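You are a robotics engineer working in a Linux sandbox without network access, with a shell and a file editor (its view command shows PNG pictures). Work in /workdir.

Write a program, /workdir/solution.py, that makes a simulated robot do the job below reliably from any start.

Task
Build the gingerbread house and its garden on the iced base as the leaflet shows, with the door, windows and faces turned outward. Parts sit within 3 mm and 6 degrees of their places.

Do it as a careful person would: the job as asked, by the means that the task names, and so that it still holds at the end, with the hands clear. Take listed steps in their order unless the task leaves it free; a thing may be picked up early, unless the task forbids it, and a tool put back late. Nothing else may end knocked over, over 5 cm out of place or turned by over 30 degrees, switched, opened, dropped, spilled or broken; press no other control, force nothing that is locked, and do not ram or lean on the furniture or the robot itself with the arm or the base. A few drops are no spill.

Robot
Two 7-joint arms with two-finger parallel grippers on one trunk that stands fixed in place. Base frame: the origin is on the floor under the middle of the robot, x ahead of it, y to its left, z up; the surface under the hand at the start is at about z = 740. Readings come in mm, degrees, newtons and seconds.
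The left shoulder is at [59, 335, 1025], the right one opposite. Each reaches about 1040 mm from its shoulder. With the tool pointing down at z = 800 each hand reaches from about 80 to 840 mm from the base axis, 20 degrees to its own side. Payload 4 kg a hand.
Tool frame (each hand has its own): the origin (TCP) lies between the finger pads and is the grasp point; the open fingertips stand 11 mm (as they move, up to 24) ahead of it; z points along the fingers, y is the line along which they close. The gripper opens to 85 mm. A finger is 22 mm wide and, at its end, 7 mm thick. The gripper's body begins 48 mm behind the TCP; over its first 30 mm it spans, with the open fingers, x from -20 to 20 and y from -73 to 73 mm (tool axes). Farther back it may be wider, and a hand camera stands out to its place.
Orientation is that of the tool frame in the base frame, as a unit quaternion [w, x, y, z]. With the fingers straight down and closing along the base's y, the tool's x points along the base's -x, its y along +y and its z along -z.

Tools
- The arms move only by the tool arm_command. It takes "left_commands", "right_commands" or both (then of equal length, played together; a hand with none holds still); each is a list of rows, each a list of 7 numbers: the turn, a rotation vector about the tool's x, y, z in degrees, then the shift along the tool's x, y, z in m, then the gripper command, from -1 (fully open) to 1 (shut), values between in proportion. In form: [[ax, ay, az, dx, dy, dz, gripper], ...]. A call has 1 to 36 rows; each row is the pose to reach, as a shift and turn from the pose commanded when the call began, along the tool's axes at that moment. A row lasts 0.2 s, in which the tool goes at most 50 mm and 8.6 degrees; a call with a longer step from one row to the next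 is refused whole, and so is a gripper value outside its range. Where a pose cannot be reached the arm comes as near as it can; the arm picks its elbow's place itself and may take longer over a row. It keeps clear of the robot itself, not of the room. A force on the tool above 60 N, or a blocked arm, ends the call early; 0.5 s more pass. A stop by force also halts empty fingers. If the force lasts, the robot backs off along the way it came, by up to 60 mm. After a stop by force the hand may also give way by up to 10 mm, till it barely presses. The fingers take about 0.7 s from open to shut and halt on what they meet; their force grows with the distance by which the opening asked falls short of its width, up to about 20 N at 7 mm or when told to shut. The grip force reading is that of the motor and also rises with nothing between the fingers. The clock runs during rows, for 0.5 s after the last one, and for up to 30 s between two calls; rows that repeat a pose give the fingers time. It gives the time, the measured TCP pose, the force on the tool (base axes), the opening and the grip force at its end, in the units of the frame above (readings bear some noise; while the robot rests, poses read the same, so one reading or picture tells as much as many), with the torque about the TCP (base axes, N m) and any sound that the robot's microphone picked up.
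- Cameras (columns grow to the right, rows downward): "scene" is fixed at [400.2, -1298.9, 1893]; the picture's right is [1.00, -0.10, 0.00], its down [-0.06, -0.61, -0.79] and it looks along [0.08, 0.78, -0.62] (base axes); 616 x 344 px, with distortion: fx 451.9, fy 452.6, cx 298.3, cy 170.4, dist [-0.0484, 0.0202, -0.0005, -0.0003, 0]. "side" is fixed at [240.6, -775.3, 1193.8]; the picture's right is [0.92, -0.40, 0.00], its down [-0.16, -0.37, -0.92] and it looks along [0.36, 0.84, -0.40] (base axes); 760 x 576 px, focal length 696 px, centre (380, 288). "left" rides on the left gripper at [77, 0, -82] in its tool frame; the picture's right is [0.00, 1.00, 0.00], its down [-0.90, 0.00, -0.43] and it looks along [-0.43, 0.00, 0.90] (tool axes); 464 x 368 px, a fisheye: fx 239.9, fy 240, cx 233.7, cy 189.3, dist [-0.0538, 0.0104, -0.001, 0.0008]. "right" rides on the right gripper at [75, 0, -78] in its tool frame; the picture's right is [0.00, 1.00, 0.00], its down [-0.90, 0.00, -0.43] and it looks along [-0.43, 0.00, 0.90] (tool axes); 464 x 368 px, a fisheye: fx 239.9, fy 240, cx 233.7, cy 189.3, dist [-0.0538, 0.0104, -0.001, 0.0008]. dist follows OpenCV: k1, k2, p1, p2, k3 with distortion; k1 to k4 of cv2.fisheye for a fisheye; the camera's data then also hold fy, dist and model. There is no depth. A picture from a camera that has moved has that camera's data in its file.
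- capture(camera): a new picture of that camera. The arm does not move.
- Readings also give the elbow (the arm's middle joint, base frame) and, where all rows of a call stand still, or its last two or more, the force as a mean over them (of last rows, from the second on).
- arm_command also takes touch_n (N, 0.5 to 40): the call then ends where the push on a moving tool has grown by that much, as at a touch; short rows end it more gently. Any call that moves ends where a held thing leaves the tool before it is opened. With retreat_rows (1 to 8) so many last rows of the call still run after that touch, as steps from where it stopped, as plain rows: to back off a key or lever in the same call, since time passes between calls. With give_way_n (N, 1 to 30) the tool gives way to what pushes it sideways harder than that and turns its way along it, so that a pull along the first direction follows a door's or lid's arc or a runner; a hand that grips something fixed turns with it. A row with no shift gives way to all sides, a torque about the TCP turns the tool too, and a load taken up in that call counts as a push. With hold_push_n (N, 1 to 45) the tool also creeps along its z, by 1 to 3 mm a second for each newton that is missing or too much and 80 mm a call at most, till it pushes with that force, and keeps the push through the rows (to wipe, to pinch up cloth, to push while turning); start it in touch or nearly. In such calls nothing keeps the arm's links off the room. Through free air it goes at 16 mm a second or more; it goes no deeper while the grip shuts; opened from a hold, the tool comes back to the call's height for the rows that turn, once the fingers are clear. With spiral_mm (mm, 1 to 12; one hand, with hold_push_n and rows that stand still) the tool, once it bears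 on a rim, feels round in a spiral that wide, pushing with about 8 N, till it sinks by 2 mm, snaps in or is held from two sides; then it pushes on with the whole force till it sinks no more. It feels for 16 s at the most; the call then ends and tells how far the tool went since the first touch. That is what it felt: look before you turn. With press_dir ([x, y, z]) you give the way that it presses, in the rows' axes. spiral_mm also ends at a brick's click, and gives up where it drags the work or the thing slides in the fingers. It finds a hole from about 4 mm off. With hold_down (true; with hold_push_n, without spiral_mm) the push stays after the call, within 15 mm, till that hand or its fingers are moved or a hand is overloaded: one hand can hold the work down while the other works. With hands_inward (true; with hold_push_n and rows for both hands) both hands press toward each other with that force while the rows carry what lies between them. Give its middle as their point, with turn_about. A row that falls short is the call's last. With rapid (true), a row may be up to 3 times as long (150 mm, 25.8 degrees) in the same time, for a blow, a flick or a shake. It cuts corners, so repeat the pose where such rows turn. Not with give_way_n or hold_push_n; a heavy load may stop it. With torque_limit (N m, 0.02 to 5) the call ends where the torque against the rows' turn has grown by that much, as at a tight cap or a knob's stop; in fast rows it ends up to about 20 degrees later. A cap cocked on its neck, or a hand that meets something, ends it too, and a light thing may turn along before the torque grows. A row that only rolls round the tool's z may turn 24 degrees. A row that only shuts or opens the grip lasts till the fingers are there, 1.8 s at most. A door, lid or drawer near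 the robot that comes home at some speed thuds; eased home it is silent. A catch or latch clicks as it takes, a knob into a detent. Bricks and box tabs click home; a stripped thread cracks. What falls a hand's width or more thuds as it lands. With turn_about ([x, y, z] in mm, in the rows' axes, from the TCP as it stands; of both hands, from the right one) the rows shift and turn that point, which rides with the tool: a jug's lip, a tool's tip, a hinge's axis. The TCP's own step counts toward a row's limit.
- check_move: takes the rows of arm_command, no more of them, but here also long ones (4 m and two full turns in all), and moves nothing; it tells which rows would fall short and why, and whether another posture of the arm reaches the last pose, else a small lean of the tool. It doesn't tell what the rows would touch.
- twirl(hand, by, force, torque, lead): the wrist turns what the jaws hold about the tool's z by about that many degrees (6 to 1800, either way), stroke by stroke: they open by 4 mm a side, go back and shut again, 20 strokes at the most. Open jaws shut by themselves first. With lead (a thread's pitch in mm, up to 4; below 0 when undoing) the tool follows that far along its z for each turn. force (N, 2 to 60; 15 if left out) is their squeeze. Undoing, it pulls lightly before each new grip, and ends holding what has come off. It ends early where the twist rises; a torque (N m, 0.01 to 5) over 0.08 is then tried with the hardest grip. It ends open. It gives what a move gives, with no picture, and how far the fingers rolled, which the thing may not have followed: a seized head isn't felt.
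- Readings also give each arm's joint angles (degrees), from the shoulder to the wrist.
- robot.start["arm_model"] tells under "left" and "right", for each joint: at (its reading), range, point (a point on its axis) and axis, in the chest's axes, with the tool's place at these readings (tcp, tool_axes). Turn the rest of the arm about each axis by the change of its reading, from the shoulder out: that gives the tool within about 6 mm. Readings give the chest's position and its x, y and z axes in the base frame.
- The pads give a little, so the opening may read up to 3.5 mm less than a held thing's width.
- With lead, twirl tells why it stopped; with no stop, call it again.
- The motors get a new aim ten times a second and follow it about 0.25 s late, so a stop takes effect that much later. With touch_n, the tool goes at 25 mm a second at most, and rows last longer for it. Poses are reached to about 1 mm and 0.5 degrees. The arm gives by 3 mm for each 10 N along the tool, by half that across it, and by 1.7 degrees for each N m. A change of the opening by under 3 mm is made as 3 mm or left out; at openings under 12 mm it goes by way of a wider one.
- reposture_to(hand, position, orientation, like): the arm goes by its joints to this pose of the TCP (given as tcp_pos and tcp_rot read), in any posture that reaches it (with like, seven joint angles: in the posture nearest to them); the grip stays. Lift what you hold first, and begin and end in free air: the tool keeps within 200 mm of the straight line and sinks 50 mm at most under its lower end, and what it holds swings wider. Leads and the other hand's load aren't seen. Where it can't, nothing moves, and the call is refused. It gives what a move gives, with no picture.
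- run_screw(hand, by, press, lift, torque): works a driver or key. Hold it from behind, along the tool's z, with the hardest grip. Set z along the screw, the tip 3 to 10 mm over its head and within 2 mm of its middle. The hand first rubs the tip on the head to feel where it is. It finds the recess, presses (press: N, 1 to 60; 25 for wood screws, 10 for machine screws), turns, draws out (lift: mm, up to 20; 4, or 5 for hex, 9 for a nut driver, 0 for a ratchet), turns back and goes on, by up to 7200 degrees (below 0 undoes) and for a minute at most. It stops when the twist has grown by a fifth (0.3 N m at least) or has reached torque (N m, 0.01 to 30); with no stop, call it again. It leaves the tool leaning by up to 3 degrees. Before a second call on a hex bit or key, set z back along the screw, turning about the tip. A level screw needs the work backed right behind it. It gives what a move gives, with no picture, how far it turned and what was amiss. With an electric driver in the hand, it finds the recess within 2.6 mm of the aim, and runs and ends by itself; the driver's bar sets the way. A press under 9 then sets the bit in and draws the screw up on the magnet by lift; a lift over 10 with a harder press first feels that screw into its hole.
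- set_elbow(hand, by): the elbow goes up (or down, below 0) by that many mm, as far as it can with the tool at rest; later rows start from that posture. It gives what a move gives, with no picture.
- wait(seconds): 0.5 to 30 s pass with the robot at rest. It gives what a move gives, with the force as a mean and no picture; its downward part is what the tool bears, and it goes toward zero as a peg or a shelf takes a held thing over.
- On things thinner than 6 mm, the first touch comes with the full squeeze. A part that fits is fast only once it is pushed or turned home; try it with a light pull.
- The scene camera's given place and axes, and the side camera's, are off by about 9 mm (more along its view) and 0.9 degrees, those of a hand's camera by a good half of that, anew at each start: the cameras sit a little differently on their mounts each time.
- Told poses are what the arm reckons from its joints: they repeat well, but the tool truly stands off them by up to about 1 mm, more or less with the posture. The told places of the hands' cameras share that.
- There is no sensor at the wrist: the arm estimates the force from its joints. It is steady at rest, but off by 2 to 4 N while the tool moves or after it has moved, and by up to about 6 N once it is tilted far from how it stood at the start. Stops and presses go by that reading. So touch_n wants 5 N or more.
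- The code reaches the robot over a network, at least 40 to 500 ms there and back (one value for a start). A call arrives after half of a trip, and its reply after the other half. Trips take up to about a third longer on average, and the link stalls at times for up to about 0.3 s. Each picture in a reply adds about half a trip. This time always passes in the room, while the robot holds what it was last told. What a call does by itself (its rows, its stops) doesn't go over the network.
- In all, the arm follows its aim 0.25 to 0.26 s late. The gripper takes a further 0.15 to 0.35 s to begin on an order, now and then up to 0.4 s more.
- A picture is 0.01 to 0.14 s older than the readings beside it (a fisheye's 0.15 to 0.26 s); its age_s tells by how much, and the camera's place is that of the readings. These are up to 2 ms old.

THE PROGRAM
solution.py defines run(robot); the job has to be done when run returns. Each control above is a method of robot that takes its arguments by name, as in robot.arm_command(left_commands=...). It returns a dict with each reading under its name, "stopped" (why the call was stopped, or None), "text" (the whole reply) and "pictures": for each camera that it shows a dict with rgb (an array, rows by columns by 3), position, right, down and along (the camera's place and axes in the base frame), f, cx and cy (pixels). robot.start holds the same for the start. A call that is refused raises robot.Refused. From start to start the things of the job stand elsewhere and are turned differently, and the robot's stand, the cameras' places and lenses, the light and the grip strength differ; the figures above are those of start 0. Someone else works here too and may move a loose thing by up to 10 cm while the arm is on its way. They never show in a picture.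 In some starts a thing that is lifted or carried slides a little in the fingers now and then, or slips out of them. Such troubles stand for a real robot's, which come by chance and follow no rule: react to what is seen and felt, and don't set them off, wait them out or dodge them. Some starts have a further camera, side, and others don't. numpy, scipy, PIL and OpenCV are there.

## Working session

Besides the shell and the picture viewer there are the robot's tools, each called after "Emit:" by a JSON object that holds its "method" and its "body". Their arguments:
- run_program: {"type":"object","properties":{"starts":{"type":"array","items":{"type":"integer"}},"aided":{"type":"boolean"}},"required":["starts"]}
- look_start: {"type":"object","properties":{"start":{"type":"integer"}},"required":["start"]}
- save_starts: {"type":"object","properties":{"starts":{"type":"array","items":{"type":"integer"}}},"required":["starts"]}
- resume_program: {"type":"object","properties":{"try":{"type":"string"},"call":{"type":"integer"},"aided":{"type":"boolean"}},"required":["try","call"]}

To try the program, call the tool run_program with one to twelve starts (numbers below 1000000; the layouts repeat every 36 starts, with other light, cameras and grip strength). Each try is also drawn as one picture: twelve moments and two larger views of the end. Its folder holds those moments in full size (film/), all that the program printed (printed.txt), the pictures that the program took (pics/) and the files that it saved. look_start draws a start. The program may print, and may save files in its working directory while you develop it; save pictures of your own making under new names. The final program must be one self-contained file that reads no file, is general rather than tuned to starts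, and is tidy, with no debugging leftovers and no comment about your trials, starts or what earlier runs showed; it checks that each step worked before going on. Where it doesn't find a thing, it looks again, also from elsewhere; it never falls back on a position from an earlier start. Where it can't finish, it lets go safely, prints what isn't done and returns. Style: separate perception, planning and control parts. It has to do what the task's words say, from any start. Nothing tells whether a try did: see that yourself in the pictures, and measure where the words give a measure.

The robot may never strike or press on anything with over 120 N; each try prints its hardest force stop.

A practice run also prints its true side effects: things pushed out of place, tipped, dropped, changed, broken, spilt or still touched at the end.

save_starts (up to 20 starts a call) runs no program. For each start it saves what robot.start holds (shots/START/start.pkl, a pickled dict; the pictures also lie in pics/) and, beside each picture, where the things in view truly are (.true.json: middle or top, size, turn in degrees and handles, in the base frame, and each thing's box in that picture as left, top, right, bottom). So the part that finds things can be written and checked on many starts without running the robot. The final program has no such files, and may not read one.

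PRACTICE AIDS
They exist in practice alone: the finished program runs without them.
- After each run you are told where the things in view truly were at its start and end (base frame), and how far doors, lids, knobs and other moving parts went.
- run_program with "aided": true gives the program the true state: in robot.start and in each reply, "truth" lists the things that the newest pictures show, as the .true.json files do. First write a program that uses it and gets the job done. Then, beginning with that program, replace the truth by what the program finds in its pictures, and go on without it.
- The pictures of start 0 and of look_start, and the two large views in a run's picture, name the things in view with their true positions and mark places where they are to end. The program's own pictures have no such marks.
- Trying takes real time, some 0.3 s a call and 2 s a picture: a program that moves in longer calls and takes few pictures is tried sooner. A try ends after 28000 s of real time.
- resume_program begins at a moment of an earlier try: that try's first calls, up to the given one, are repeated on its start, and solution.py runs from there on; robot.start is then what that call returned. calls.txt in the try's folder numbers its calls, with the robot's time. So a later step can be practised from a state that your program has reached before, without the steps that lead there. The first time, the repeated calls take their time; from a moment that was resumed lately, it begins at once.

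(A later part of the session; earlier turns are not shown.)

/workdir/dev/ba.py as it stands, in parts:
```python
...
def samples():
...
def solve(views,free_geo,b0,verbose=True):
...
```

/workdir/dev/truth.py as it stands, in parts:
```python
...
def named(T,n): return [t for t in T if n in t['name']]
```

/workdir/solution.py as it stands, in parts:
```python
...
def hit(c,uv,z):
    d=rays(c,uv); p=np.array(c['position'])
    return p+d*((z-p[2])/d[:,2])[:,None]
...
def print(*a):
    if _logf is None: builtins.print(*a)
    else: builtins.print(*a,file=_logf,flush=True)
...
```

```bash
mkdir -p /workdir/src; cd /workdir; cat > src/1_geometry.py <<'EOF'
"""Builds the gingerbread house and its garden on the iced base, as the leaflet shows.

Lengths are in mm, angles in degrees, poses are 4 x 4 matrices. The parts of this file:
geometry, the kit, perception, planning, control and the job itself.
"""
import itertools
import math

import cv2
import numpy as np
from scipy.spatial.transform import Rotation

# =====================================================================================
# Geometry
# =====================================================================================

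UP = np.array([0.0, 0.0, 1.0])
inverse = np.linalg.inv
norm = np.linalg.norm


def unit(v):
    v = np.asarray(v, float)
    return v / np.maximum(norm(v, axis=-1, keepdims=True), 1e-9)


def dot(a, b):
    return (a * b).sum(-1)


def make_pose(rotation, position):
    pose = np.eye(4)
    pose[:3, :3], pose[:3, 3] = rotation, position
    return pose


def frame(x=0.0, y=0.0, z=0.0, rx=0.0, ry=0.0, rz=0.0):
    """A pose from turns about the fixed x, y and z axes, followed by a shift."""
    return make_pose(Rotation.from_euler("xyz", [rx, ry, rz], degrees=True).as_matrix(), [x, y, z])


def from_step(step):
    """A pose from six numbers: a shift and a rotation vector."""
    return make_pose(Rotation.from_rotvec(step[3:], degrees=True).as_matrix(), step[:3])


def to_step(pose):
    return np.r_[pose[:3, 3], Rotation.from_matrix(pose[:3, :3]).as_rotvec(degrees=True)]


def apply(pose, points):
    return np.asarray(points, float) @ pose[:3, :3].T + pose[:3, 3]


def shifted(pose, shift):
    return make_pose(pose[:3, :3], pose[:3, 3] + shift)


def turned(pose, rotation_vector, point):
    """The pose after a turn about an axis through a point, both in the outer frame."""
    turn = Rotation.from_rotvec(rotation_vector, degrees=True).as_matrix()
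    return make_pose(turn, point - turn @ point) @ pose


def gap(a, b):
    """The distance and the angle between two poses."""
    step = to_step(inverse(a) @ b)
    return norm(step[:3]), norm(step[3:])


def heading(pose):
    return math.degrees(math.atan2(pose[1, 0], pose[0, 0]))


def slant(pose):
    return math.degrees(math.acos(min(1.0, pose[2, 2])))


def direction(angle):
    return np.array([math.cos(math.radians(angle)), math.sin(math.radians(angle)), 0.0])


def arc(x, y, radius, start, stop, count):
    return [(x, y) + radius * direction(a)[:2] for a in np.linspace(start, stop, count)]


def circle(x, y, radius, count=16):
    return arc(x, y, radius, 0, 360, count + 1)[:-1]


def rectangle(x, y, width, depth):
    return [(x + i * width / 2, y + j * depth / 2) for i, j in ((-1, -1), (1, -1), (1, 1), (-1, 1))]


def mirrored(half):
    """A whole outline from its right half, which runs from the bottom to the top."""
    return list(half) + [(-x, y) for x, y in reversed(half) if abs(x) > 1e-6]


def spread(length, spacing):
    """Evenly spaced fractions of a length, clear of both ends."""
    count = max(1, round(length / spacing))
    return (np.arange(count) + 0.5) / count


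# Colour classes, as bits
BROWN, TAN, GREY, WHITE, RED, GREEN, DARK = (1 << k for k in range(7))
PALE = GREY | WHITE
ANY = BROWN | TAN | PALE | RED | GREEN

# Kinds of feature: the outline against the background, an edge on a face, a thin line on a face
OUTLINE, EDGE, LINE = range(3)


class Features:
    """Points on a model where a picture shows a change of colour.

    Each has five vectors (point, tangent, outward direction, the normals of the two faces that
    meet there) and three numbers (kind, colours inside, colours outside).
    """

    def __init__(self, vectors=(), codes=()):
        self.vectors = np.array(vectors, float).reshape(-1, 5, 3)
        self.codes = np.array(codes, int).reshape(-1, 3)

    def __add__(self, other):
        return Features(np.r_[self.vectors, other.vectors], np.r_[self.codes, other.codes])

    def __getitem__(self, chosen):
        return Features(self.vectors[chosen], self.codes[chosen])

    def __len__(self):
        return len(self.codes)

    def moved(self, pose):
        vectors = self.vectors @ pose[:3, :3].T
        vectors[:, 0] += pose[:3, 3]
        return Features(vectors, self.codes)


def marks(points, height, kind, inside, outside, closed=False, spacing=4.0):
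    """Features along a line on a face that looks along z; its inside lies on the left."""
    points = [np.array([x, y, height]) for x, y in points]
    vectors = []
    for a, b in zip(points, points[1:] + points[:1] * closed):
        tangent = unit(b - a)
        vectors += [(a + (b - a) * f, tangent, np.cross(tangent, UP), UP, UP) for f in spread(norm(b - a), spacing)]
    return Features(vectors, [(kind, inside, outside)] * len(vectors))


class Prism:
    """A counter-clockwise polygon drawn out along its z, set into a model by a pose."""

    def __init__(self, outline, low, high, colour, place=np.eye(4)):
        self.corners = np.array(outline, float)
        self.sides = np.roll(self.corners, -1, axis=0) - self.corners
        self.low, self.high, self.colour, self.place = low, high, colour, place
        self.bounds = np.array([np.r_[self.corners.min(0), low], np.r_[self.corners.max(0), high]])

    def features(self, spacing, outside, caps=True):
        vectors = []
        tangents = unit(np.c_[self.sides, np.zeros(len(self.sides))])
        normals = np.cross(tangents, UP)
        for k, (corner, side) in enumerate(zip(self.corners, self.sides)):
            for z, cap in ((self.low, -UP), (self.high, UP)) * caps:
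                vectors += [(np.r_[corner + side * f, z], tangents[k], normals[k] + cap, normals[k], cap)
                            for f in spread(norm(side), spacing)]
            if np.cross(tangents[k - 1], tangents[k])[2] > 0.01:
                length = self.high - self.low
                vectors += [(np.r_[corner, self.low + length * f], UP, normals[k - 1] + normals[k],
                             normals[k - 1], normals[k]) for f in spread(length, min(spacing, length / 3))]
        return Features(vectors, [(OUTLINE, self.colour, outside)] * len(vectors)).moved(self.place)

    def cloud(self):
        """Points on the surface, for collision checks."""
        contour = self.corners.astype(np.float32)
        flat = [c + s * f for c, s in zip(self.corners, self.sides) for f in np.r_[0, spread(norm(s), 10)]]
        flat = [p for k, p in enumerate(flat) if k == 0 or norm(p - flat[k - 1]) > 1]
        grid = itertools.product(*(np.arange(a + 7, b, 14.0) for a, b in self.bounds.T[:2]))
        flat += [p for p in grid if cv2.pointPolygonTest(contour, p, False) > 0]
        heights = np.linspace(self.low, self.high, 2 + int((self.high - self.low) / 19))
        return apply(self.place, [(x, y, z) for x, y in flat for z in heights])

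    def entry(self, pose, origin, rays):
        """How many ray lengths from the origin each ray enters the prism (infinite for a miss)."""
        back = inverse(pose @ self.place)
        start, rays = apply(back, origin), rays @ back[:3, :3].T + 1e-9
        limits = (self.bounds[:, None] - start) / rays
        first, last = limits.min(0), limits.max(0)
        near = (first.max(1) < last.min(1)) & (last.min(1) > 0)
        result = np.full(len(rays), np.inf)
        if near.any():
            ray, first, last = rays[near, None], first[near, 2:], last[near, 2:]
            to = self.corners - start[:2]
            cross = ray[..., 0] * self.sides[:, 1] - ray[..., 1] * self.sides[:, 0] + 1e-15
            at = (to[:, 0] * self.sides[:, 1] - to[:, 1] * self.sides[:, 0]) / cross
            along = (to[:, 0] * ray[..., 1] - to[:, 1] * ray[..., 0]) / cross
            crossed = (along >= 0) & (along < 1) & (at > first)
            through_side = np.where(crossed & (at < last), at, np.inf).min(1)
            result[near] = np.where(crossed.sum(1) % 2 == 1, first[:, 0], through_side)
        return result


class Model:
    """The shape and the look of one kind of thing."""

    def __init__(self, solids, features):
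        self.solids, self.features = solids, features
        self.cloud = np.vstack([solid.cloud() for solid in solids])
        self.bounds = np.array([self.cloud.min(0), self.cloud.max(0)])
        self.middle = self.bounds.mean(0)


class Thing:
    """A thing in the room. It moves with its parent: a rack, the base or a hand."""

    def __init__(self, name, model, local, parent=None):
        self.name, self.model, self.local, self.parent = name, model, local, parent

    @property
    def pose(self):
        return self.local if self.parent is None else self.parent.pose @ self.local

    def put(self, pose, parent):
        self.parent = parent
        self.local = pose if parent is None else inverse(parent.pose) @ pose

    def correct(self, change):
        self.put(change @ self.pose, self.parent)


EOF
cat > src/2_kit.py <<'EOF'
# =====================================================================================
# The kit and the gripper
# =====================================================================================

TABLE_Z = 740.0
BASE_SIZE, RACK_SIZE, ROOF_SIZE = (300.0, 220.0, 16.0), (200.0, 190.0, 18.0), (104.0, 160.0, 7.0)
STICK_LENGTH, STICK_RADIUS = 150.0, 5.0
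TAB_DEPTH = 12.0
APEX, PITCH = 121.6, 40.0
STANDING = frame(rx=90)     # a standing cookie: x across, z up, its iced face toward -y


def tab(half):
    return [(half - 1.5, -TAB_DEPTH), (half, 1.5 - TAB_DEPTH), (half, 0)]


def on_slope(down, out):
    c, s = direction(PITCH)[:2]
    return down * c + out * s, APEX - down * s + out * c


def cookie(half_outline, icing=Features(), colour=BROWN):
    plate = Prism(mirrored(half_outline), -3.5, 3.5, colour, STANDING)
    return Model([plate], plate.features(3.0, ANY & ~colour & ~RED) + icing.moved(STANDING))


def piping(lines, height):
    return sum((marks(line, height, LINE, PALE, BROWN) for line in lines), Features())


def board(size, colour, features=Features()):
    """A slab with rounded corners and its origin in the middle of its top."""
    x, y, radius = size[0] / 2 - 5, size[1] / 2 - 5, 5
    slab = Prism(mirrored(arc(x, -y, radius, -90, 0, 3) + arc(x, y, radius, 0, 90, 3)), -size[2], 0, colour)
    return Model([slab], slab.features(7.0, GREY) + features)


def rod(start, end, radius, colour):
    axis = unit(np.subtract(end, start))
    side = unit(np.cross([0.3, 1.0, 0.1], axis))
    place = make_pose(np.c_[side, np.cross(axis, side), axis], start)
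    return Prism(circle(0, 0, radius, 12), 0, norm(np.subtract(end, start)), colour, place)


def make_base():
    slots = [(HOUSE_X, y, 63.4) for y in GABLE_Y] + [(x, y, 31.2) for x, y in GARDEN_SLOTS.values()]
    outlines = [rectangle(x, y, length, 10.3) for x, y, length in slots]
    outlines += [circle(x, CANE_Y, 5.55, 12) for x in CANE_X]
    return board(BASE_SIZE, BROWN, sum((marks(o, 0, EDGE, BROWN, PALE, True, 3.5) for o in outlines), Features()))


def make_roof():
    """Origin under the knob; x runs from the ridge to the eave and y along the ridge."""
    plate = Prism(rectangle(0, 0, *ROOF_SIZE[:2]), 0, 7, BROWN)
    knob = Prism(circle(0, 0, 9.6), 7, 24, RED)
    rows = {-46: range(-7, 8, 2), -26: (-2, 0, 2), -6: (-7, -5, -3, 3, 5, 7), 16.5: range(-6, 7, 2), 38: range(-7, 8, 2)}
    scallops = [arc(x, 9.5 * k, 9.5, -60, 60, 4) for x, places in rows.items() for k in places]
    holes = [marks(rectangle(-21, y, 20.2, 9.2), 7, EDGE, PALE, BROWN, True) for y in (-50, 50)]
    features = plate.features(6.0, PALE | TAN) + knob.features(6.0, BROWN, False) + piping(scallops, 7.6)
    return Model([plate, knob], sum(holes, features))


def make_cane():
    """Origin where the stem enters its hole; the hook points along x."""
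    path = [(0, -TAB_DEPTH)] + arc(11, 50, 11, 180, 0, 5) + [(22, 44.5)]
    rods = [rod((a[0], 0, a[1]), (b[0], 0, b[1]), 4.0, RED) for a, b in zip(path, path[1:])]
    return Model(rods, sum((r.features(2.0, ANY & ~RED, False) for r in rods), Features()))


def make_stick():
    """Origin in its middle; it lies along x."""
    body = rod((-STICK_LENGTH / 2, 0, 0), (STICK_LENGTH / 2, 0, 0), STICK_RADIUS, RED | WHITE)
    return Model([body], body.features(4.0, GREY | BROWN | TAN))


# Where the parts go, in the frame of the base, whose garden lies toward -y
HOUSE_X, GABLE_Y = -28.6, (-15.0, 85.0)
CANE_X, CANE_Y = (-56.6, -12.6), -80.0
GARDEN_SLOTS = {"gingerbread man": (41.4, -72.0), "snowman": (106.4, -35.0), "forked tree": (106.4, 50.0),
                "left fence": (-106.6, -92.0), "right fence": (109.4, -92.0)}

GABLE_OUTLINE = (tab(30) + [(66, 0), (66, 66.2), (55.7, 74.8), (54.35, 72), (54.35, 36), (45.65, 36), (45.65, 72),
                            (44.2, 76), (44.2, 84.5)]
                 + [on_slope(*p) for p in ((40, 0), (40, 9), (38, 12), (24, 12), (22, 9), (22, 0), (0, 0))])
TREE_SIDE = [(33, 0), (33, 13), (17.5, 35), (26, 35), (13.5, 57), (20.5, 57)]
WINDOW_BARS = [line for s in (-1, 1) for k in (-1, 0, 1)
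               for line in ([(21 * s + 12 * k, 22), (21 * s + 12 * k, 46)], [(11 * s, 34 + 14 * k), (31 * s, 34 + 14 * k)])]
FENCE_BARS = [[(x, 4), (x, 26)] for x in (-25.5, -8.5, 8.5, 25.5)] + [[(-29, z), (29, z)] for z in (9.5, 19.5)]

BASE = make_base()
RACK = board(RACK_SIZE, TAN)
ROOF = make_roof()
CANE = make_cane()
STICK = make_stick()
DOOR_GABLE = cookie(GABLE_OUTLINE, marks([(15, 7)] + arc(0, 35.5, 15, 0, 180, 9) + [(-15, 7)], 4, EDGE, RED, ANY & ~RED))
WINDOW_GABLE = cookie(GABLE_OUTLINE)
WALL = cookie([(43.7, 0), (45.65, 3), (45.65, 38), (54.35, 38), (54.35, 3), (56.3, 0), (68, 0), (68, 74)],
              piping(WINDOW_BARS, 4))
FENCE = cookie(tab(14) + [(34, 0), (34, 25.5), (25.5, 35), (17, 25.5), (8.5, 35), (0, 25.5)], piping(FENCE_BARS, 4))
MAN = cookie(tab(14) + [(17.3, 6), (16, 11), (10.7, 19.5), (10.7, 34)] + arc(19, 40, 6, -90, 90, 5)
             + arc(0, 57, 12, -66, 90, 7))
SNOWMAN = cookie(tab(14) + arc(0, 17, 20, -45, 66, 7) + arc(0, 46, 13, -45, 90, 6),
                 marks(arc(0, 17, 18.3, -45, 225, 16), 3.8, EDGE, PALE, BROWN | TAN))
FORKED_TREE = cookie(tab(14) + TREE_SIDE + [(10.5, 76), (5.8, 76), (4.35, 73), (4.35, 40)], colour=BROWN | GREEN)
POINTED_TREE = cookie([(0, 42), (4.35, 42), (4.35, 3), (5.8, 0)] + TREE_SIDE + [(0, 96)], colour=BROWN | GREEN)

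# What stands in each rack: name, model and pose in the rack's frame, whose front lies toward -y
RACK_CONTENTS = {
    "wall rack": [("window gable", WINDOW_GABLE, frame(-15, 72)), ("door gable", DOOR_GABLE, frame(-15, 24)),
                  ("rear wall", WALL, frame(-15, -24, -TAB_DEPTH)), ("front wall", WALL, frame(-15, -72, -TAB_DEPTH))],
    "garden rack": [("forked tree", FORKED_TREE, frame(-52, 65)), ("pointed tree", POINTED_TREE, frame(52, 65, -TAB_DEPTH)),
                    ("gingerbread man", MAN, frame(-70, 0)), ("snowman", SNOWMAN, frame(4, 0)),
                    ("first fence", FENCE, frame(-52, -65)), ("second fence", FENCE, frame(52, -65)),
                    ("front cane", CANE, frame(72.4, -20, ry=4)), ("rear cane", CANE, frame(72.4, 20, ry=4))]}


def fingertip(opening):
    """How far the fingertips stand ahead of the TCP."""
    return math.sqrt(57.0 ** 2 - (opening / 2 - 5) ** 2) - 32.6


def finger_boxes(opening):
    """Boxes (lowest and highest corner, in the tool frame) around the fingers and their links."""
    h, t = opening / 2, fingertip(opening)
    finger = [(11, h, h + 7.5, t - 38, t), (11, h, h + 14, t - 43, t - 6), (14, h, min(h + 33, 74), t - 54, t - 42),
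              (17, min(h, 15), min(h + 46, 74), t - 70, t - 54)]
    boxes = [((-x, a, z0), (x, b, z1)) for x, y0, y1, z0, z1 in finger for a, b in ((y0, y1), (-y1, -y0))]
    span = 66 + opening / 10
    return np.array(boxes + [((-20, -span, -88), (20, span, -46))])


def hand_boxes(opening):
    """The fingers, the gripper's body, the cameras and the wrist."""
    rest = [((-57, -45, -190), (39, 45, -78)), ((39, -18, -125), (101, 18, -79)),
            ((39, -48, -190), (86, 48, -120)), ((-48, -48, -360), (48, 48, -190))]
    return np.r_[finger_boxes(opening), rest]


EOF
cat > src/3_perception.py <<'EOF'
# =====================================================================================
# Perception
# =====================================================================================

WORK_AREA = ((200.0, 960.0), (-660.0, 660.0))


def classify(rgb, table_colour):
    """The colour class of every pixel, judged against the colour of the table."""
    level = np.log((rgb + 3) / (table_colour + 3))
    warm, yellow, light = level[..., 0] - level[..., 1], level[..., 1] - level[..., 2], level[..., 1]
    rules = [((warm < -0.18) & (yellow > 0.1), GREEN),
             ((warm > 0.13) & (yellow < 0.4 * warm) & (level[..., 0] > -1.0), RED),
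             ((warm > 0.37) | ((warm > 0.27) & (light < -0.9)), BROWN),
             (light < -0.85, DARK),
             ((warm > 0.13) & (yellow > 0.2), TAN),
             (light > 0.22, WHITE)]
    return np.select(*zip(*rules), GREY).astype(np.uint8)


class Calibration:
    """How one arm's joints and its camera stand off from what the robot tells."""

    SIGMA = np.r_[[5.0] * 3, [0.6] * 3, [0.1] * 7]

    def __init__(self, arm_model, chest):
        self.model, self.chest = arm_model, chest
        self.values = np.zeros(13)
        self.table_colour = None

    def joint_axes(self, angles):
        """A point on each joint's axis and its direction, in the base frame."""
        pose, points, axes = self.chest, [], []
        for point, axis, at, angle in zip(self.model["point"], self.model["axis"], self.model["at"], angles):
            points.append(apply(pose, point))
            axes.append(pose[:3, :3] @ unit(axis))
            pose = turned(pose, axes[-1] * (angle - at), points[-1])
        return np.array(points), np.array(axes)

    def bend(self, joints):
        """The motion that takes a told pose of the hand to the true one."""
        points, axes = joints
        turns = self.values[6:, None] * axes
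        return from_step(np.r_[np.cross(points, np.radians(turns)).sum(0), turns.sum(0)])


class View:
    """One picture of a hand's camera, with the fingers that stand in it."""

    def __init__(self, picture, calibration, angles, tool, opening):
        self.calibration, self.joints = calibration, calibration.joint_axes(angles)
        axes = Rotation.from_matrix(np.array([picture[k] for k in ("right", "down", "along")]).T)
        self.told = make_pose(axes.as_matrix(), picture["position"])
        self.focal = np.array([picture["f"], picture.get("fy", picture["f"])])
        self.centre = np.array([picture["cx"], picture["cy"]])
        self.distortion = np.array(picture["dist"][:4], float)
        self.rgb = np.asarray(picture["rgb"], np.float32)
        self.fingers = [(Prism(rectangle(*(a + b)[:2] / 2, *(b - a)[:2]), a[2], b[2], DARK), tool)
                        for a, b in finger_boxes(opening)]
        self.update()
        if calibration.table_colour is None:
            calibration.table_colour = self.table_colour()
        self.labels = classify(cv2.GaussianBlur(self.rgb, (3, 3), 0.6), calibration.table_colour)

    def update(self):
        """Takes up the arm's newest calibration."""
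        self.pose = self.calibration.bend(self.joints) @ self.told @ from_step(self.calibration.values[:6])
        self.eye = self.pose[:3, 3]

    def project(self, points):
        local = (points - self.eye) @ self.pose[:3, :3]
        radius = np.hypot(local[..., 0], local[..., 1]) + 1e-9
        angle = np.arctan2(radius, local[..., 2])
        bent = angle * np.polyval(np.r_[self.distortion[::-1], 1], angle ** 2)
        return local[..., :2] * (bent / radius)[..., None] * self.focal + self.centre

    def rays(self, pixels):
        flat = (pixels - self.centre) / self.focal
        bent = angle = norm(flat, axis=-1, keepdims=True) + 1e-9
        for _ in range(6):
            angle = bent / np.polyval(np.r_[self.distortion[::-1], 1], angle ** 2)
        return np.concatenate([flat / bent * np.sin(angle), np.cos(angle)], -1) @ self.pose[:3, :3].T

    def at_height(self, pixels, z):
        rays = self.rays(pixels)
        return self.eye + rays * ((z - self.eye[2]) / rays[..., 2])[..., None]

    def shows(self, pixels, margin=5):
        size = np.array(self.rgb.shape[1::-1])
        inside = (pixels > margin).all(-1) & (pixels < size - 1 - margin).all(-1)
        return inside & (norm(pixels - self.centre, axis=-1) < self.focal[0] * 0.98 - margin)

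    def sample(self, image, pixels, mode=cv2.INTER_NEAREST):
        pixels = np.clip(pixels, -1e3, 1e4).astype(np.float32)
        return cv2.remap(image, pixels[..., 0], pixels[..., 1], mode)

    def labels_at(self, points):
        """The colour class in which a grid of points appears; 0 outside the picture."""
        pixels = self.project(points)
        return self.sample(self.labels, pixels) * self.shows(pixels)

    def table_colour(self):
        pixels = self.project(plan_grid(((280, 700), (-450, 450)), 8, TABLE_Z))
        colours = self.sample(self.rgb, pixels)[self.shows(pixels)]
        colours = colours[(np.ptp(colours, axis=1) < 0.2 * colours.max(1)) & (colours.min(1) > 70)]
        return np.median(colours[colours[:, 1] <= np.percentile(colours[:, 1], 70)], axis=0)

    def first_hits(self, things, rays):
        """For each solid of the things and of the fingers: its colour and where the rays enter it."""
        solids = [(solid, thing.pose) for thing in things for solid in thing.model.solids] + self.fingers
        return [(solid.colour, solid.entry(pose, self.eye, rays)) for solid, pose in solids]

    def visible(self, features, things):
        """Those of the features that this picture should show clearly."""
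        point, tangent, _, first, second = features.vectors.transpose(1, 0, 2)
        sight = unit(self.eye - point)
        facing = np.where(features.codes[:, 0] == OUTLINE, dot(first, sight) * dot(second, sight) < 0, dot(first, sight) > 0.3)
        keep = facing & (np.abs(dot(tangent, sight)) < 0.97) & self.shows(self.project(point))
        features, sight = features[keep], sight[keep]
        point, tangent, outward, first, _ = features.vectors.transpose(1, 0, 2)
        outline = features.codes[:, 0] == OUTLINE
        across = unit(np.cross(tangent, sight))
        across *= np.sign(dot(across, outward))[:, None]
        features.vectors[outline, 2] = across[outline]
        pixel_size = norm(self.eye - point, axis=1, keepdims=True) / self.focal[0]
        probes = point + np.where(outline[:, None], 2.5 * pixel_size * across, 0.5 * first)
        clear = np.ones(len(point), bool)
        for colour, entry in self.first_hits(things, probes - self.eye):
            lost_against = outline & (features.codes[:, 1] & colour > 0) & (entry < np.inf)
            clear &= (entry > 0.998) & ~lost_against
        return features[clear]

    def match(self, features, radius):
        """Looks across each feature for its change of colour.

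        Gives which were found, how many pixels off, and how that offset grows with a shift and a
        turn (about the origin of the base frame) of the feature.
        """
        point, tangent, outward = features.vectors.transpose(1, 0, 2)[:3]
        pixel = self.project(point)
        slopes = np.stack([self.project(point + 0.1 * axis) - pixel for axis in np.eye(3)], -1) / 0.1
        normal = unit(np.einsum("nij,nj->ni", slopes, tangent))[:, ::-1] * [1, -1]
        normal *= np.sign(dot(normal, np.einsum("nij,nj->ni", slopes, outward)))[:, None]
        gradient = np.einsum("ni,nij->nj", normal, slopes)
        offsets = np.arange(-radius - 5, radius + 5.1, 0.5)
        line = pixel[:, None] + normal[:, None] * offsets[:, None]
        colours, labels = self.sample(self.rgb, line, cv2.INTER_LINEAR), self.sample(self.labels, line)
        near = np.exp(-(offsets[10:-10] / radius) ** 2)
        found, offset = find_edges(colours, labels, features.codes, near)
        lines = features.codes[:, 0] == LINE
        found[lines], offset[lines] = find_lines(colours[lines], labels[lines], features.codes[lines], near)
        return found, offset / 2 + offsets[0], np.c_[gradient, np.radians(np.cross(point, gradient))]


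def window(profiles, shift):
    """The searched part of profiles that have ten spare samples at each end, moved by some samples."""
    return profiles[:, 10 + shift:profiles.shape[1] - 10 + shift]


def around(profiles, best, reach):
    return profiles[np.arange(len(best))[:, None], best[:, None] + np.arange(-reach, reach + 1)]


def find_edges(colours, labels, codes, weight):
    """In each profile, the step from the inside colours to the outside colours, to a fraction of a sample."""
    inside, outside = labels & codes[:, 1:2] > 0, labels & codes[:, 2:3] > 0
    fits = (sum(window(inside, -k) * 1 for k in range(2, 7)) >= 2) & (sum(window(outside, k) * 1 for k in range(2, 7)) >= 3)
    strength = fits * norm(window(colours, 2) - window(colours, -2), axis=2) * weight
    best = strength.argmax(1) + 10
    part = around(colours, best, 5)
    start, step = part[:, :2].mean(1), part[:, -2:].mean(1) - part[:, :2].mean(1)
    share = np.clip(dot(part - start[:, None], step[:, None]) / (dot(step, step)[:, None] + 1), 0, 1)
    return (strength.max(1) > 4) & (norm(step, axis=1) > 15), best + 5.5 - share.sum(1)


def find_lines(colours, labels, codes, weight):
    """In each profile, the middle of a light line on the outside colours."""
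    blue, outside = colours[..., 2], labels & codes[:, 2:3] > 0
    fits = np.all([sum(window(outside, s * k) * 1 for k in range(5, 11)) >= 2 for s in (-1, 1)], axis=0)
    strength = fits * (window(blue, 0) - np.maximum(window(blue, -8), window(blue, 8))) * weight
    best = strength.argmax(1) + 10
    part = around(blue, best, 8)
    part = np.maximum(part - (part.max(1) + part.min(1))[:, None] / 2, 0) + 1e-6
    return strength.max(1) > 10, best + part @ np.arange(-8, 9) / part.sum(1)


def plan_grid(area, spacing, z):
    x, y = np.meshgrid(*(np.arange(a, b, spacing) for a, b in area), indexing="ij")
    return np.stack([x, y, np.full(x.shape, z)], -1).astype(float)


def twist_map(pose):
    """Turns a step in the axes of a pose into a shift and a turn about the base frame's origin."""
    rotation, result = pose[:3, :3], np.zeros((6, 6))
    result[:3, :3] = result[3:, 3:] = rotation
    result[:3, 3:] = np.radians(np.cross(pose[:3, 3], rotation.T).T)
    return result


def solve_robustly(rows, offsets, sigma, so_far, scale):
    """The step that best explains the offsets, outliers aside, for unknowns with a known spread."""
    rows, known = rows * sigma, so_far / np.maximum(sigma, 1e-9)
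    step, weight = np.zeros(len(sigma)), np.ones(len(offsets))
    for width in (4 * scale, 2 * scale, scale, scale):
        weight = 1.5 / (1 + ((offsets - rows @ step) / width) ** 2)
        step = np.linalg.solve((rows.T * weight) @ rows + np.eye(len(sigma)), (rows.T * weight) @ offsets - known)
    return step * sigma


class Fit:
    """The motion that brings a model onto a picture, and the share of its features that then agree."""

    def __init__(self, change=np.eye(4), step=np.zeros(6), hits=0, count=0):
        self.change, self.step, self.hits, self.count = change, step, hits, count
        self.score = hits / max(count, 20)


class Scene:
    """What is known of the things on the table."""

    def __init__(self):
        self.things = {}

    def __getitem__(self, name):
        return self.things[name]

    def __iter__(self):
        return iter(self.things.values())

    def add(self, thing):
        self.things[thing.name] = thing
        return thing

    def family(self, thing):
        return [thing] + [other for other in self if other.parent is thing]

    def cloud(self, without=()):
        return np.vstack([np.zeros((0, 3))] + [apply(t.pose, t.model.cloud) for t in self if t not in without])

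    def fit(self, views, thing, sigma, radii, about=None, start=np.eye(4), members=None):
        """Fits a thing with all that stands on it, without changing it.

        sigma is the expected error along and about the axes of the pose 'about'; radii are the
        search widths in pixels; start is a motion to try first.
        """
        local, sigma = thing.local, np.array(sigma, float)
        about = start @ (thing.pose if about is None else about)
        members = members or self.family(thing)
        things = list(dict.fromkeys(list(self) + members))
        total, change, seen = np.zeros(6), start, None
        for k, radius in enumerate(list(radii) + [2]):
            if seen is None or k == len(radii) - 1:
                thing.correct(change)
                features = sum((t.model.features.moved(t.pose) for t in members), Features())
                seen = [(view, view.visible(features, things).moved(inverse(change))) for view in views]
                seen = [(view, chosen) for view, chosen in seen if len(chosen)]
                thing.local = local
                if not seen:
                    return Fit()
            found, offsets, rows = map(np.concatenate, zip(*(v.match(f.moved(change), radius) for v, f in seen)))
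            if k == len(radii):
                return Fit(change, total, int((found & (np.abs(offsets) < 1.2)).sum()), len(found))
            total += solve_robustly(rows[found] @ twist_map(about), offsets[found], sigma, total, max(0.6, radius / 5))
            change = about @ from_step(total) @ inverse(about) @ start


def calibrate(views, scene, level):
    """Finds the errors of the arms and their cameras, and the base's pose, from pictures of its slots."""
    base = scene["base"]
    owners = list(dict.fromkeys(view.calibration for view in views))
    sigma = np.concatenate([[20.0, 20.0, 0.5 if level else 20.0] + [0.05 if level else 5.0] * 2 + [5.0]]
                           + [Calibration.SIGMA] * len(owners))
    origin = frame(*base.pose[:2, 3], TABLE_Z + BASE_SIZE[2], rz=heading(base.pose)) if level else base.pose
    slots, total = BASE.features[BASE.features.codes[:, 0] == EDGE], np.zeros(6)
    # Each picture is matched on its own first, so that large errors cannot mislead the common fit.
    guides = [scene.fit([view], base, (8, 8, 8, 1, 1, 2), (12, 6, 3)).change @ base.pose for view in views]
    for radius in (3, 3, 2, 2):
        base.put(origin @ from_step(total), None)
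        all_rows, all_offsets, counts = [], [], []
        for view, guide in zip(views, guides or [base.pose] * len(views)):
            seen = view.visible(slots.moved(guide), list(scene)[1:])
            found, offsets, rows = view.match(seen, radius) if len(seen) else (np.zeros(0, bool), np.zeros(0), np.zeros((0, 6)))
            rows, offsets = rows[found], offsets[found]
            offsets = offsets + rows @ to_step(guide @ inverse(base.pose))
            points, axes = view.joints
            column = 6 + 13 * owners.index(view.calibration)
            full = np.zeros((len(rows), len(sigma)))
            full[:, :6] = rows @ twist_map(origin)
            full[:, column:column + 6] = -rows @ twist_map(view.pose)
            full[:, column + 6:column + 13] = -rows @ np.c_[np.radians(np.cross(points, axes)), axes].T
            all_rows.append(full), all_offsets.append(offsets), counts.append(len(seen))
        so_far = np.concatenate([total] + [owner.values for owner in owners])
        step = solve_robustly(np.vstack(all_rows), np.concatenate(all_offsets), sigma, so_far, 5.0 if guides else 0.6)
        total, guides = total + step[:6], None
        for k, owner in enumerate(owners):
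            owner.values = owner.values + step[6 + 13 * k:19 + 13 * k]
        for view in views:
            view.update()
    base.put(origin @ from_step(total), None)
    return [float((np.abs(offsets) < 0.8).sum()) / max(count, 20) for offsets, count in zip(all_offsets, counts)]


def find_rectangles(view, size, z, wanted, unwanted, count, area=WORK_AREA):
    """Poses of the likeliest level rectangles of a colour, each known but for a half turn."""
    spacing = 4.0
    grid = plan_grid(area, spacing, z)
    labels = view.labels_at(grid)
    evidence = (labels & wanted > 0).astype(np.float32) - (labels & unwanted > 0)
    half = int(math.hypot(*size[:2]) / 2 / spacing) + 6
    x, y = np.mgrid[-half:half + 1, -half:half + 1] * spacing
    angles, scores = np.arange(0, 180, 5), []
    for angle in angles:
        c, s = direction(angle)[:2]
        beyond = np.maximum(np.abs(c * x + s * y) - size[0] / 2, np.abs(c * y - s * x) - size[1] / 2)
        inside, ring = beyond < 0, (beyond >= 0) & (beyond < 18)
        kernel = (inside / inside.sum() - 0.6 * ring / ring.sum()).astype(np.float32)
        scores.append(cv2.filter2D(evidence, -1, kernel, borderType=cv2.BORDER_CONSTANT))
    best, turn, poses = np.max(scores, axis=0), np.argmax(scores, axis=0), []
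    while len(poses) < count and best.max() > 0.45:
        cell = np.unravel_index(best.argmax(), best.shape)
        poses.append(frame(*grid[cell], rz=angles[turn[cell]]))
        best[norm(grid - grid[cell], axis=2) < min(size[:2]) * 0.9] = 0
    return poses


def locate(scene, views, thing, near=None):
    """Searches the pictures for the base, a rack or a roof. Gives its best pose and how well that fits."""
    size, wanted, unwanted, turns, rise = {BASE: (BASE_SIZE, WHITE, GREY | TAN, 2, 0), RACK: (RACK_SIZE, TAN, PALE, 4, 0),
                                           ROOF: (ROOF_SIZE, BROWN | RED, GREY, 2, 7)}[thing.model]
    area = WORK_AREA if near is None else [(c - 320, c + 320) for c in near[:2]]
    taken = [t.pose[:3, 3] for t in scene if t.model is thing.model and t is not thing]
    sigma = (15, 15, 6, 3, 3, 5) if thing.model is BASE else (15, 15, 4, 0.7, 0.7, 5)
    best = (thing.pose, 0.0)
    for view in views:
        for pose in find_rectangles(view, size, TABLE_Z + size[2], wanted, unwanted, 3, area):
            if any(norm(pose[:2, 3] - place[:2]) < min(size[:2]) * 0.8 for place in taken):
                continue
            for k in range(turns):
                start = pose @ frame(z=-rise, rz=360 / turns * k) @ inverse(thing.pose)
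                fit = scene.fit([view], thing, sigma, (10, 5, 3, 2), start=start)
                if fit.count >= 60 and fit.score > best[1]:
                    best = (fit.change @ thing.pose, fit.score)
    return best


EOF
cat > dev/build.py <<'EOF'
import glob,sys
src=''.join(open(f).read() for f in sorted(glob.glob('/workdir/src/[0-9]*.py')))
open('/workdir/sol.py','w').write(src)
if len(sys.argv)>1:
    open('/workdir/solution.py','w').write(src+''.join('\n\n'+open(f).read() for f in sys.argv[1:] if f!='final'))
EOF
cat > dev/tp.py <<'EOF'
import sol, pickle, time, json
from sol import *
from dev.show import grid, sv, up
from dev.truth import truth, named
np.set_printoptions(precision=2,suppress=True,linewidth=170)
def toolpose(rep,h):
    q=rep[h+'_tcp_rot']; return make_pose(Rotation.from_quat([*q[1:],q[0]]).as_matrix(),rep[h+'_tcp_pos'])
def cals(st): return {h:Calibration(st['arm_model'][h],frame(*st['chest position'])) for h in ('left','right')}
def mkview(pic,rep,h,C): return View(pic,C[h],rep[h+'_joint angles'],toolpose(rep,h),rep[h+'_gripper_width'])
PAL={BROWN:(150,80,20),TAN:(230,200,100),GREY:(120,120,120),WHITE:(255,255,255),RED:(255,0,0),GREEN:(0,200,0),DARK:(0,0,60)}
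def labim(v):
    o=np.zeros(v.rgb.shape,np.uint8)
    for k,c in PAL.items(): o[v.labels==k]=c
    return o
def draw(v,scene,things,S=2,radius=2,im=None):
    im=up(v.rgb.astype(np.uint8),S) if im is None else im
    f=sum((t.model.features.moved(t.pose) for t in things),Features())
    f=v.visible(f,list(dict.fromkeys(list(scene)+list(things))))
    if len(f):
        ok,off,_=v.match(f,radius); uv=(v.project(f.vectors[:,0])+.5)*S-.5
        for p,o,d in zip(uv,ok,off):
            cv2.circle(im,tuple(int(x) for x in np.round(p*16)),14,(0,255,0) if o and abs(d)<1.2 else (255,255,0) if o else (0,80,255),-1,cv2.LINE_AA,4)
    return im
def addrack(scene,name,pose=np.eye(4)):
    r=scene.add(Thing(name,RACK,pose))
    for n,m,l in RACK_CONTENTS[name]: scene.add(Thing(n,m,l,r))
    return r
def rackpose(T,name):
    t=named(T,'window' if name=='wall rack' else 'forked')[0]
    return frame(*t['centre'][:2],758,rz=t['yaw'])@inverse(RACK_CONTENTS[name][0][2])
EOF
cat > /tmp/t.py <<'EOF'
from dev.tp import *
ims=[]
for s in [3,13,18,12,11,10]:
    st=pickle.load(open(f'shots/{s}/start.pkl','rb')); C=cals(st)
    for h in C:
        v=mkview(st['pictures'][h],st,h,C); ims.append(labim(v)); print(C[h].table_colour)
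sv('a',grid(ims,4))
EOF
python dev/build.py; rm -f v/a.png; time python /tmp/t.py
```

```text
[120. 120. 121.]
[107. 107. 109.]
[152. 154. 155.]
[123. 124. 125.]
[147. 152. 156.]
[129. 137. 146.]
[108. 110. 112.]
[119. 120. 123.]
[115. 121. 121.]
[117. 122. 124.]
[132. 127. 124.]
[143. 140. 139.]
real	0m2.282s
user	0m1.727s
sys	0m0.228s
```

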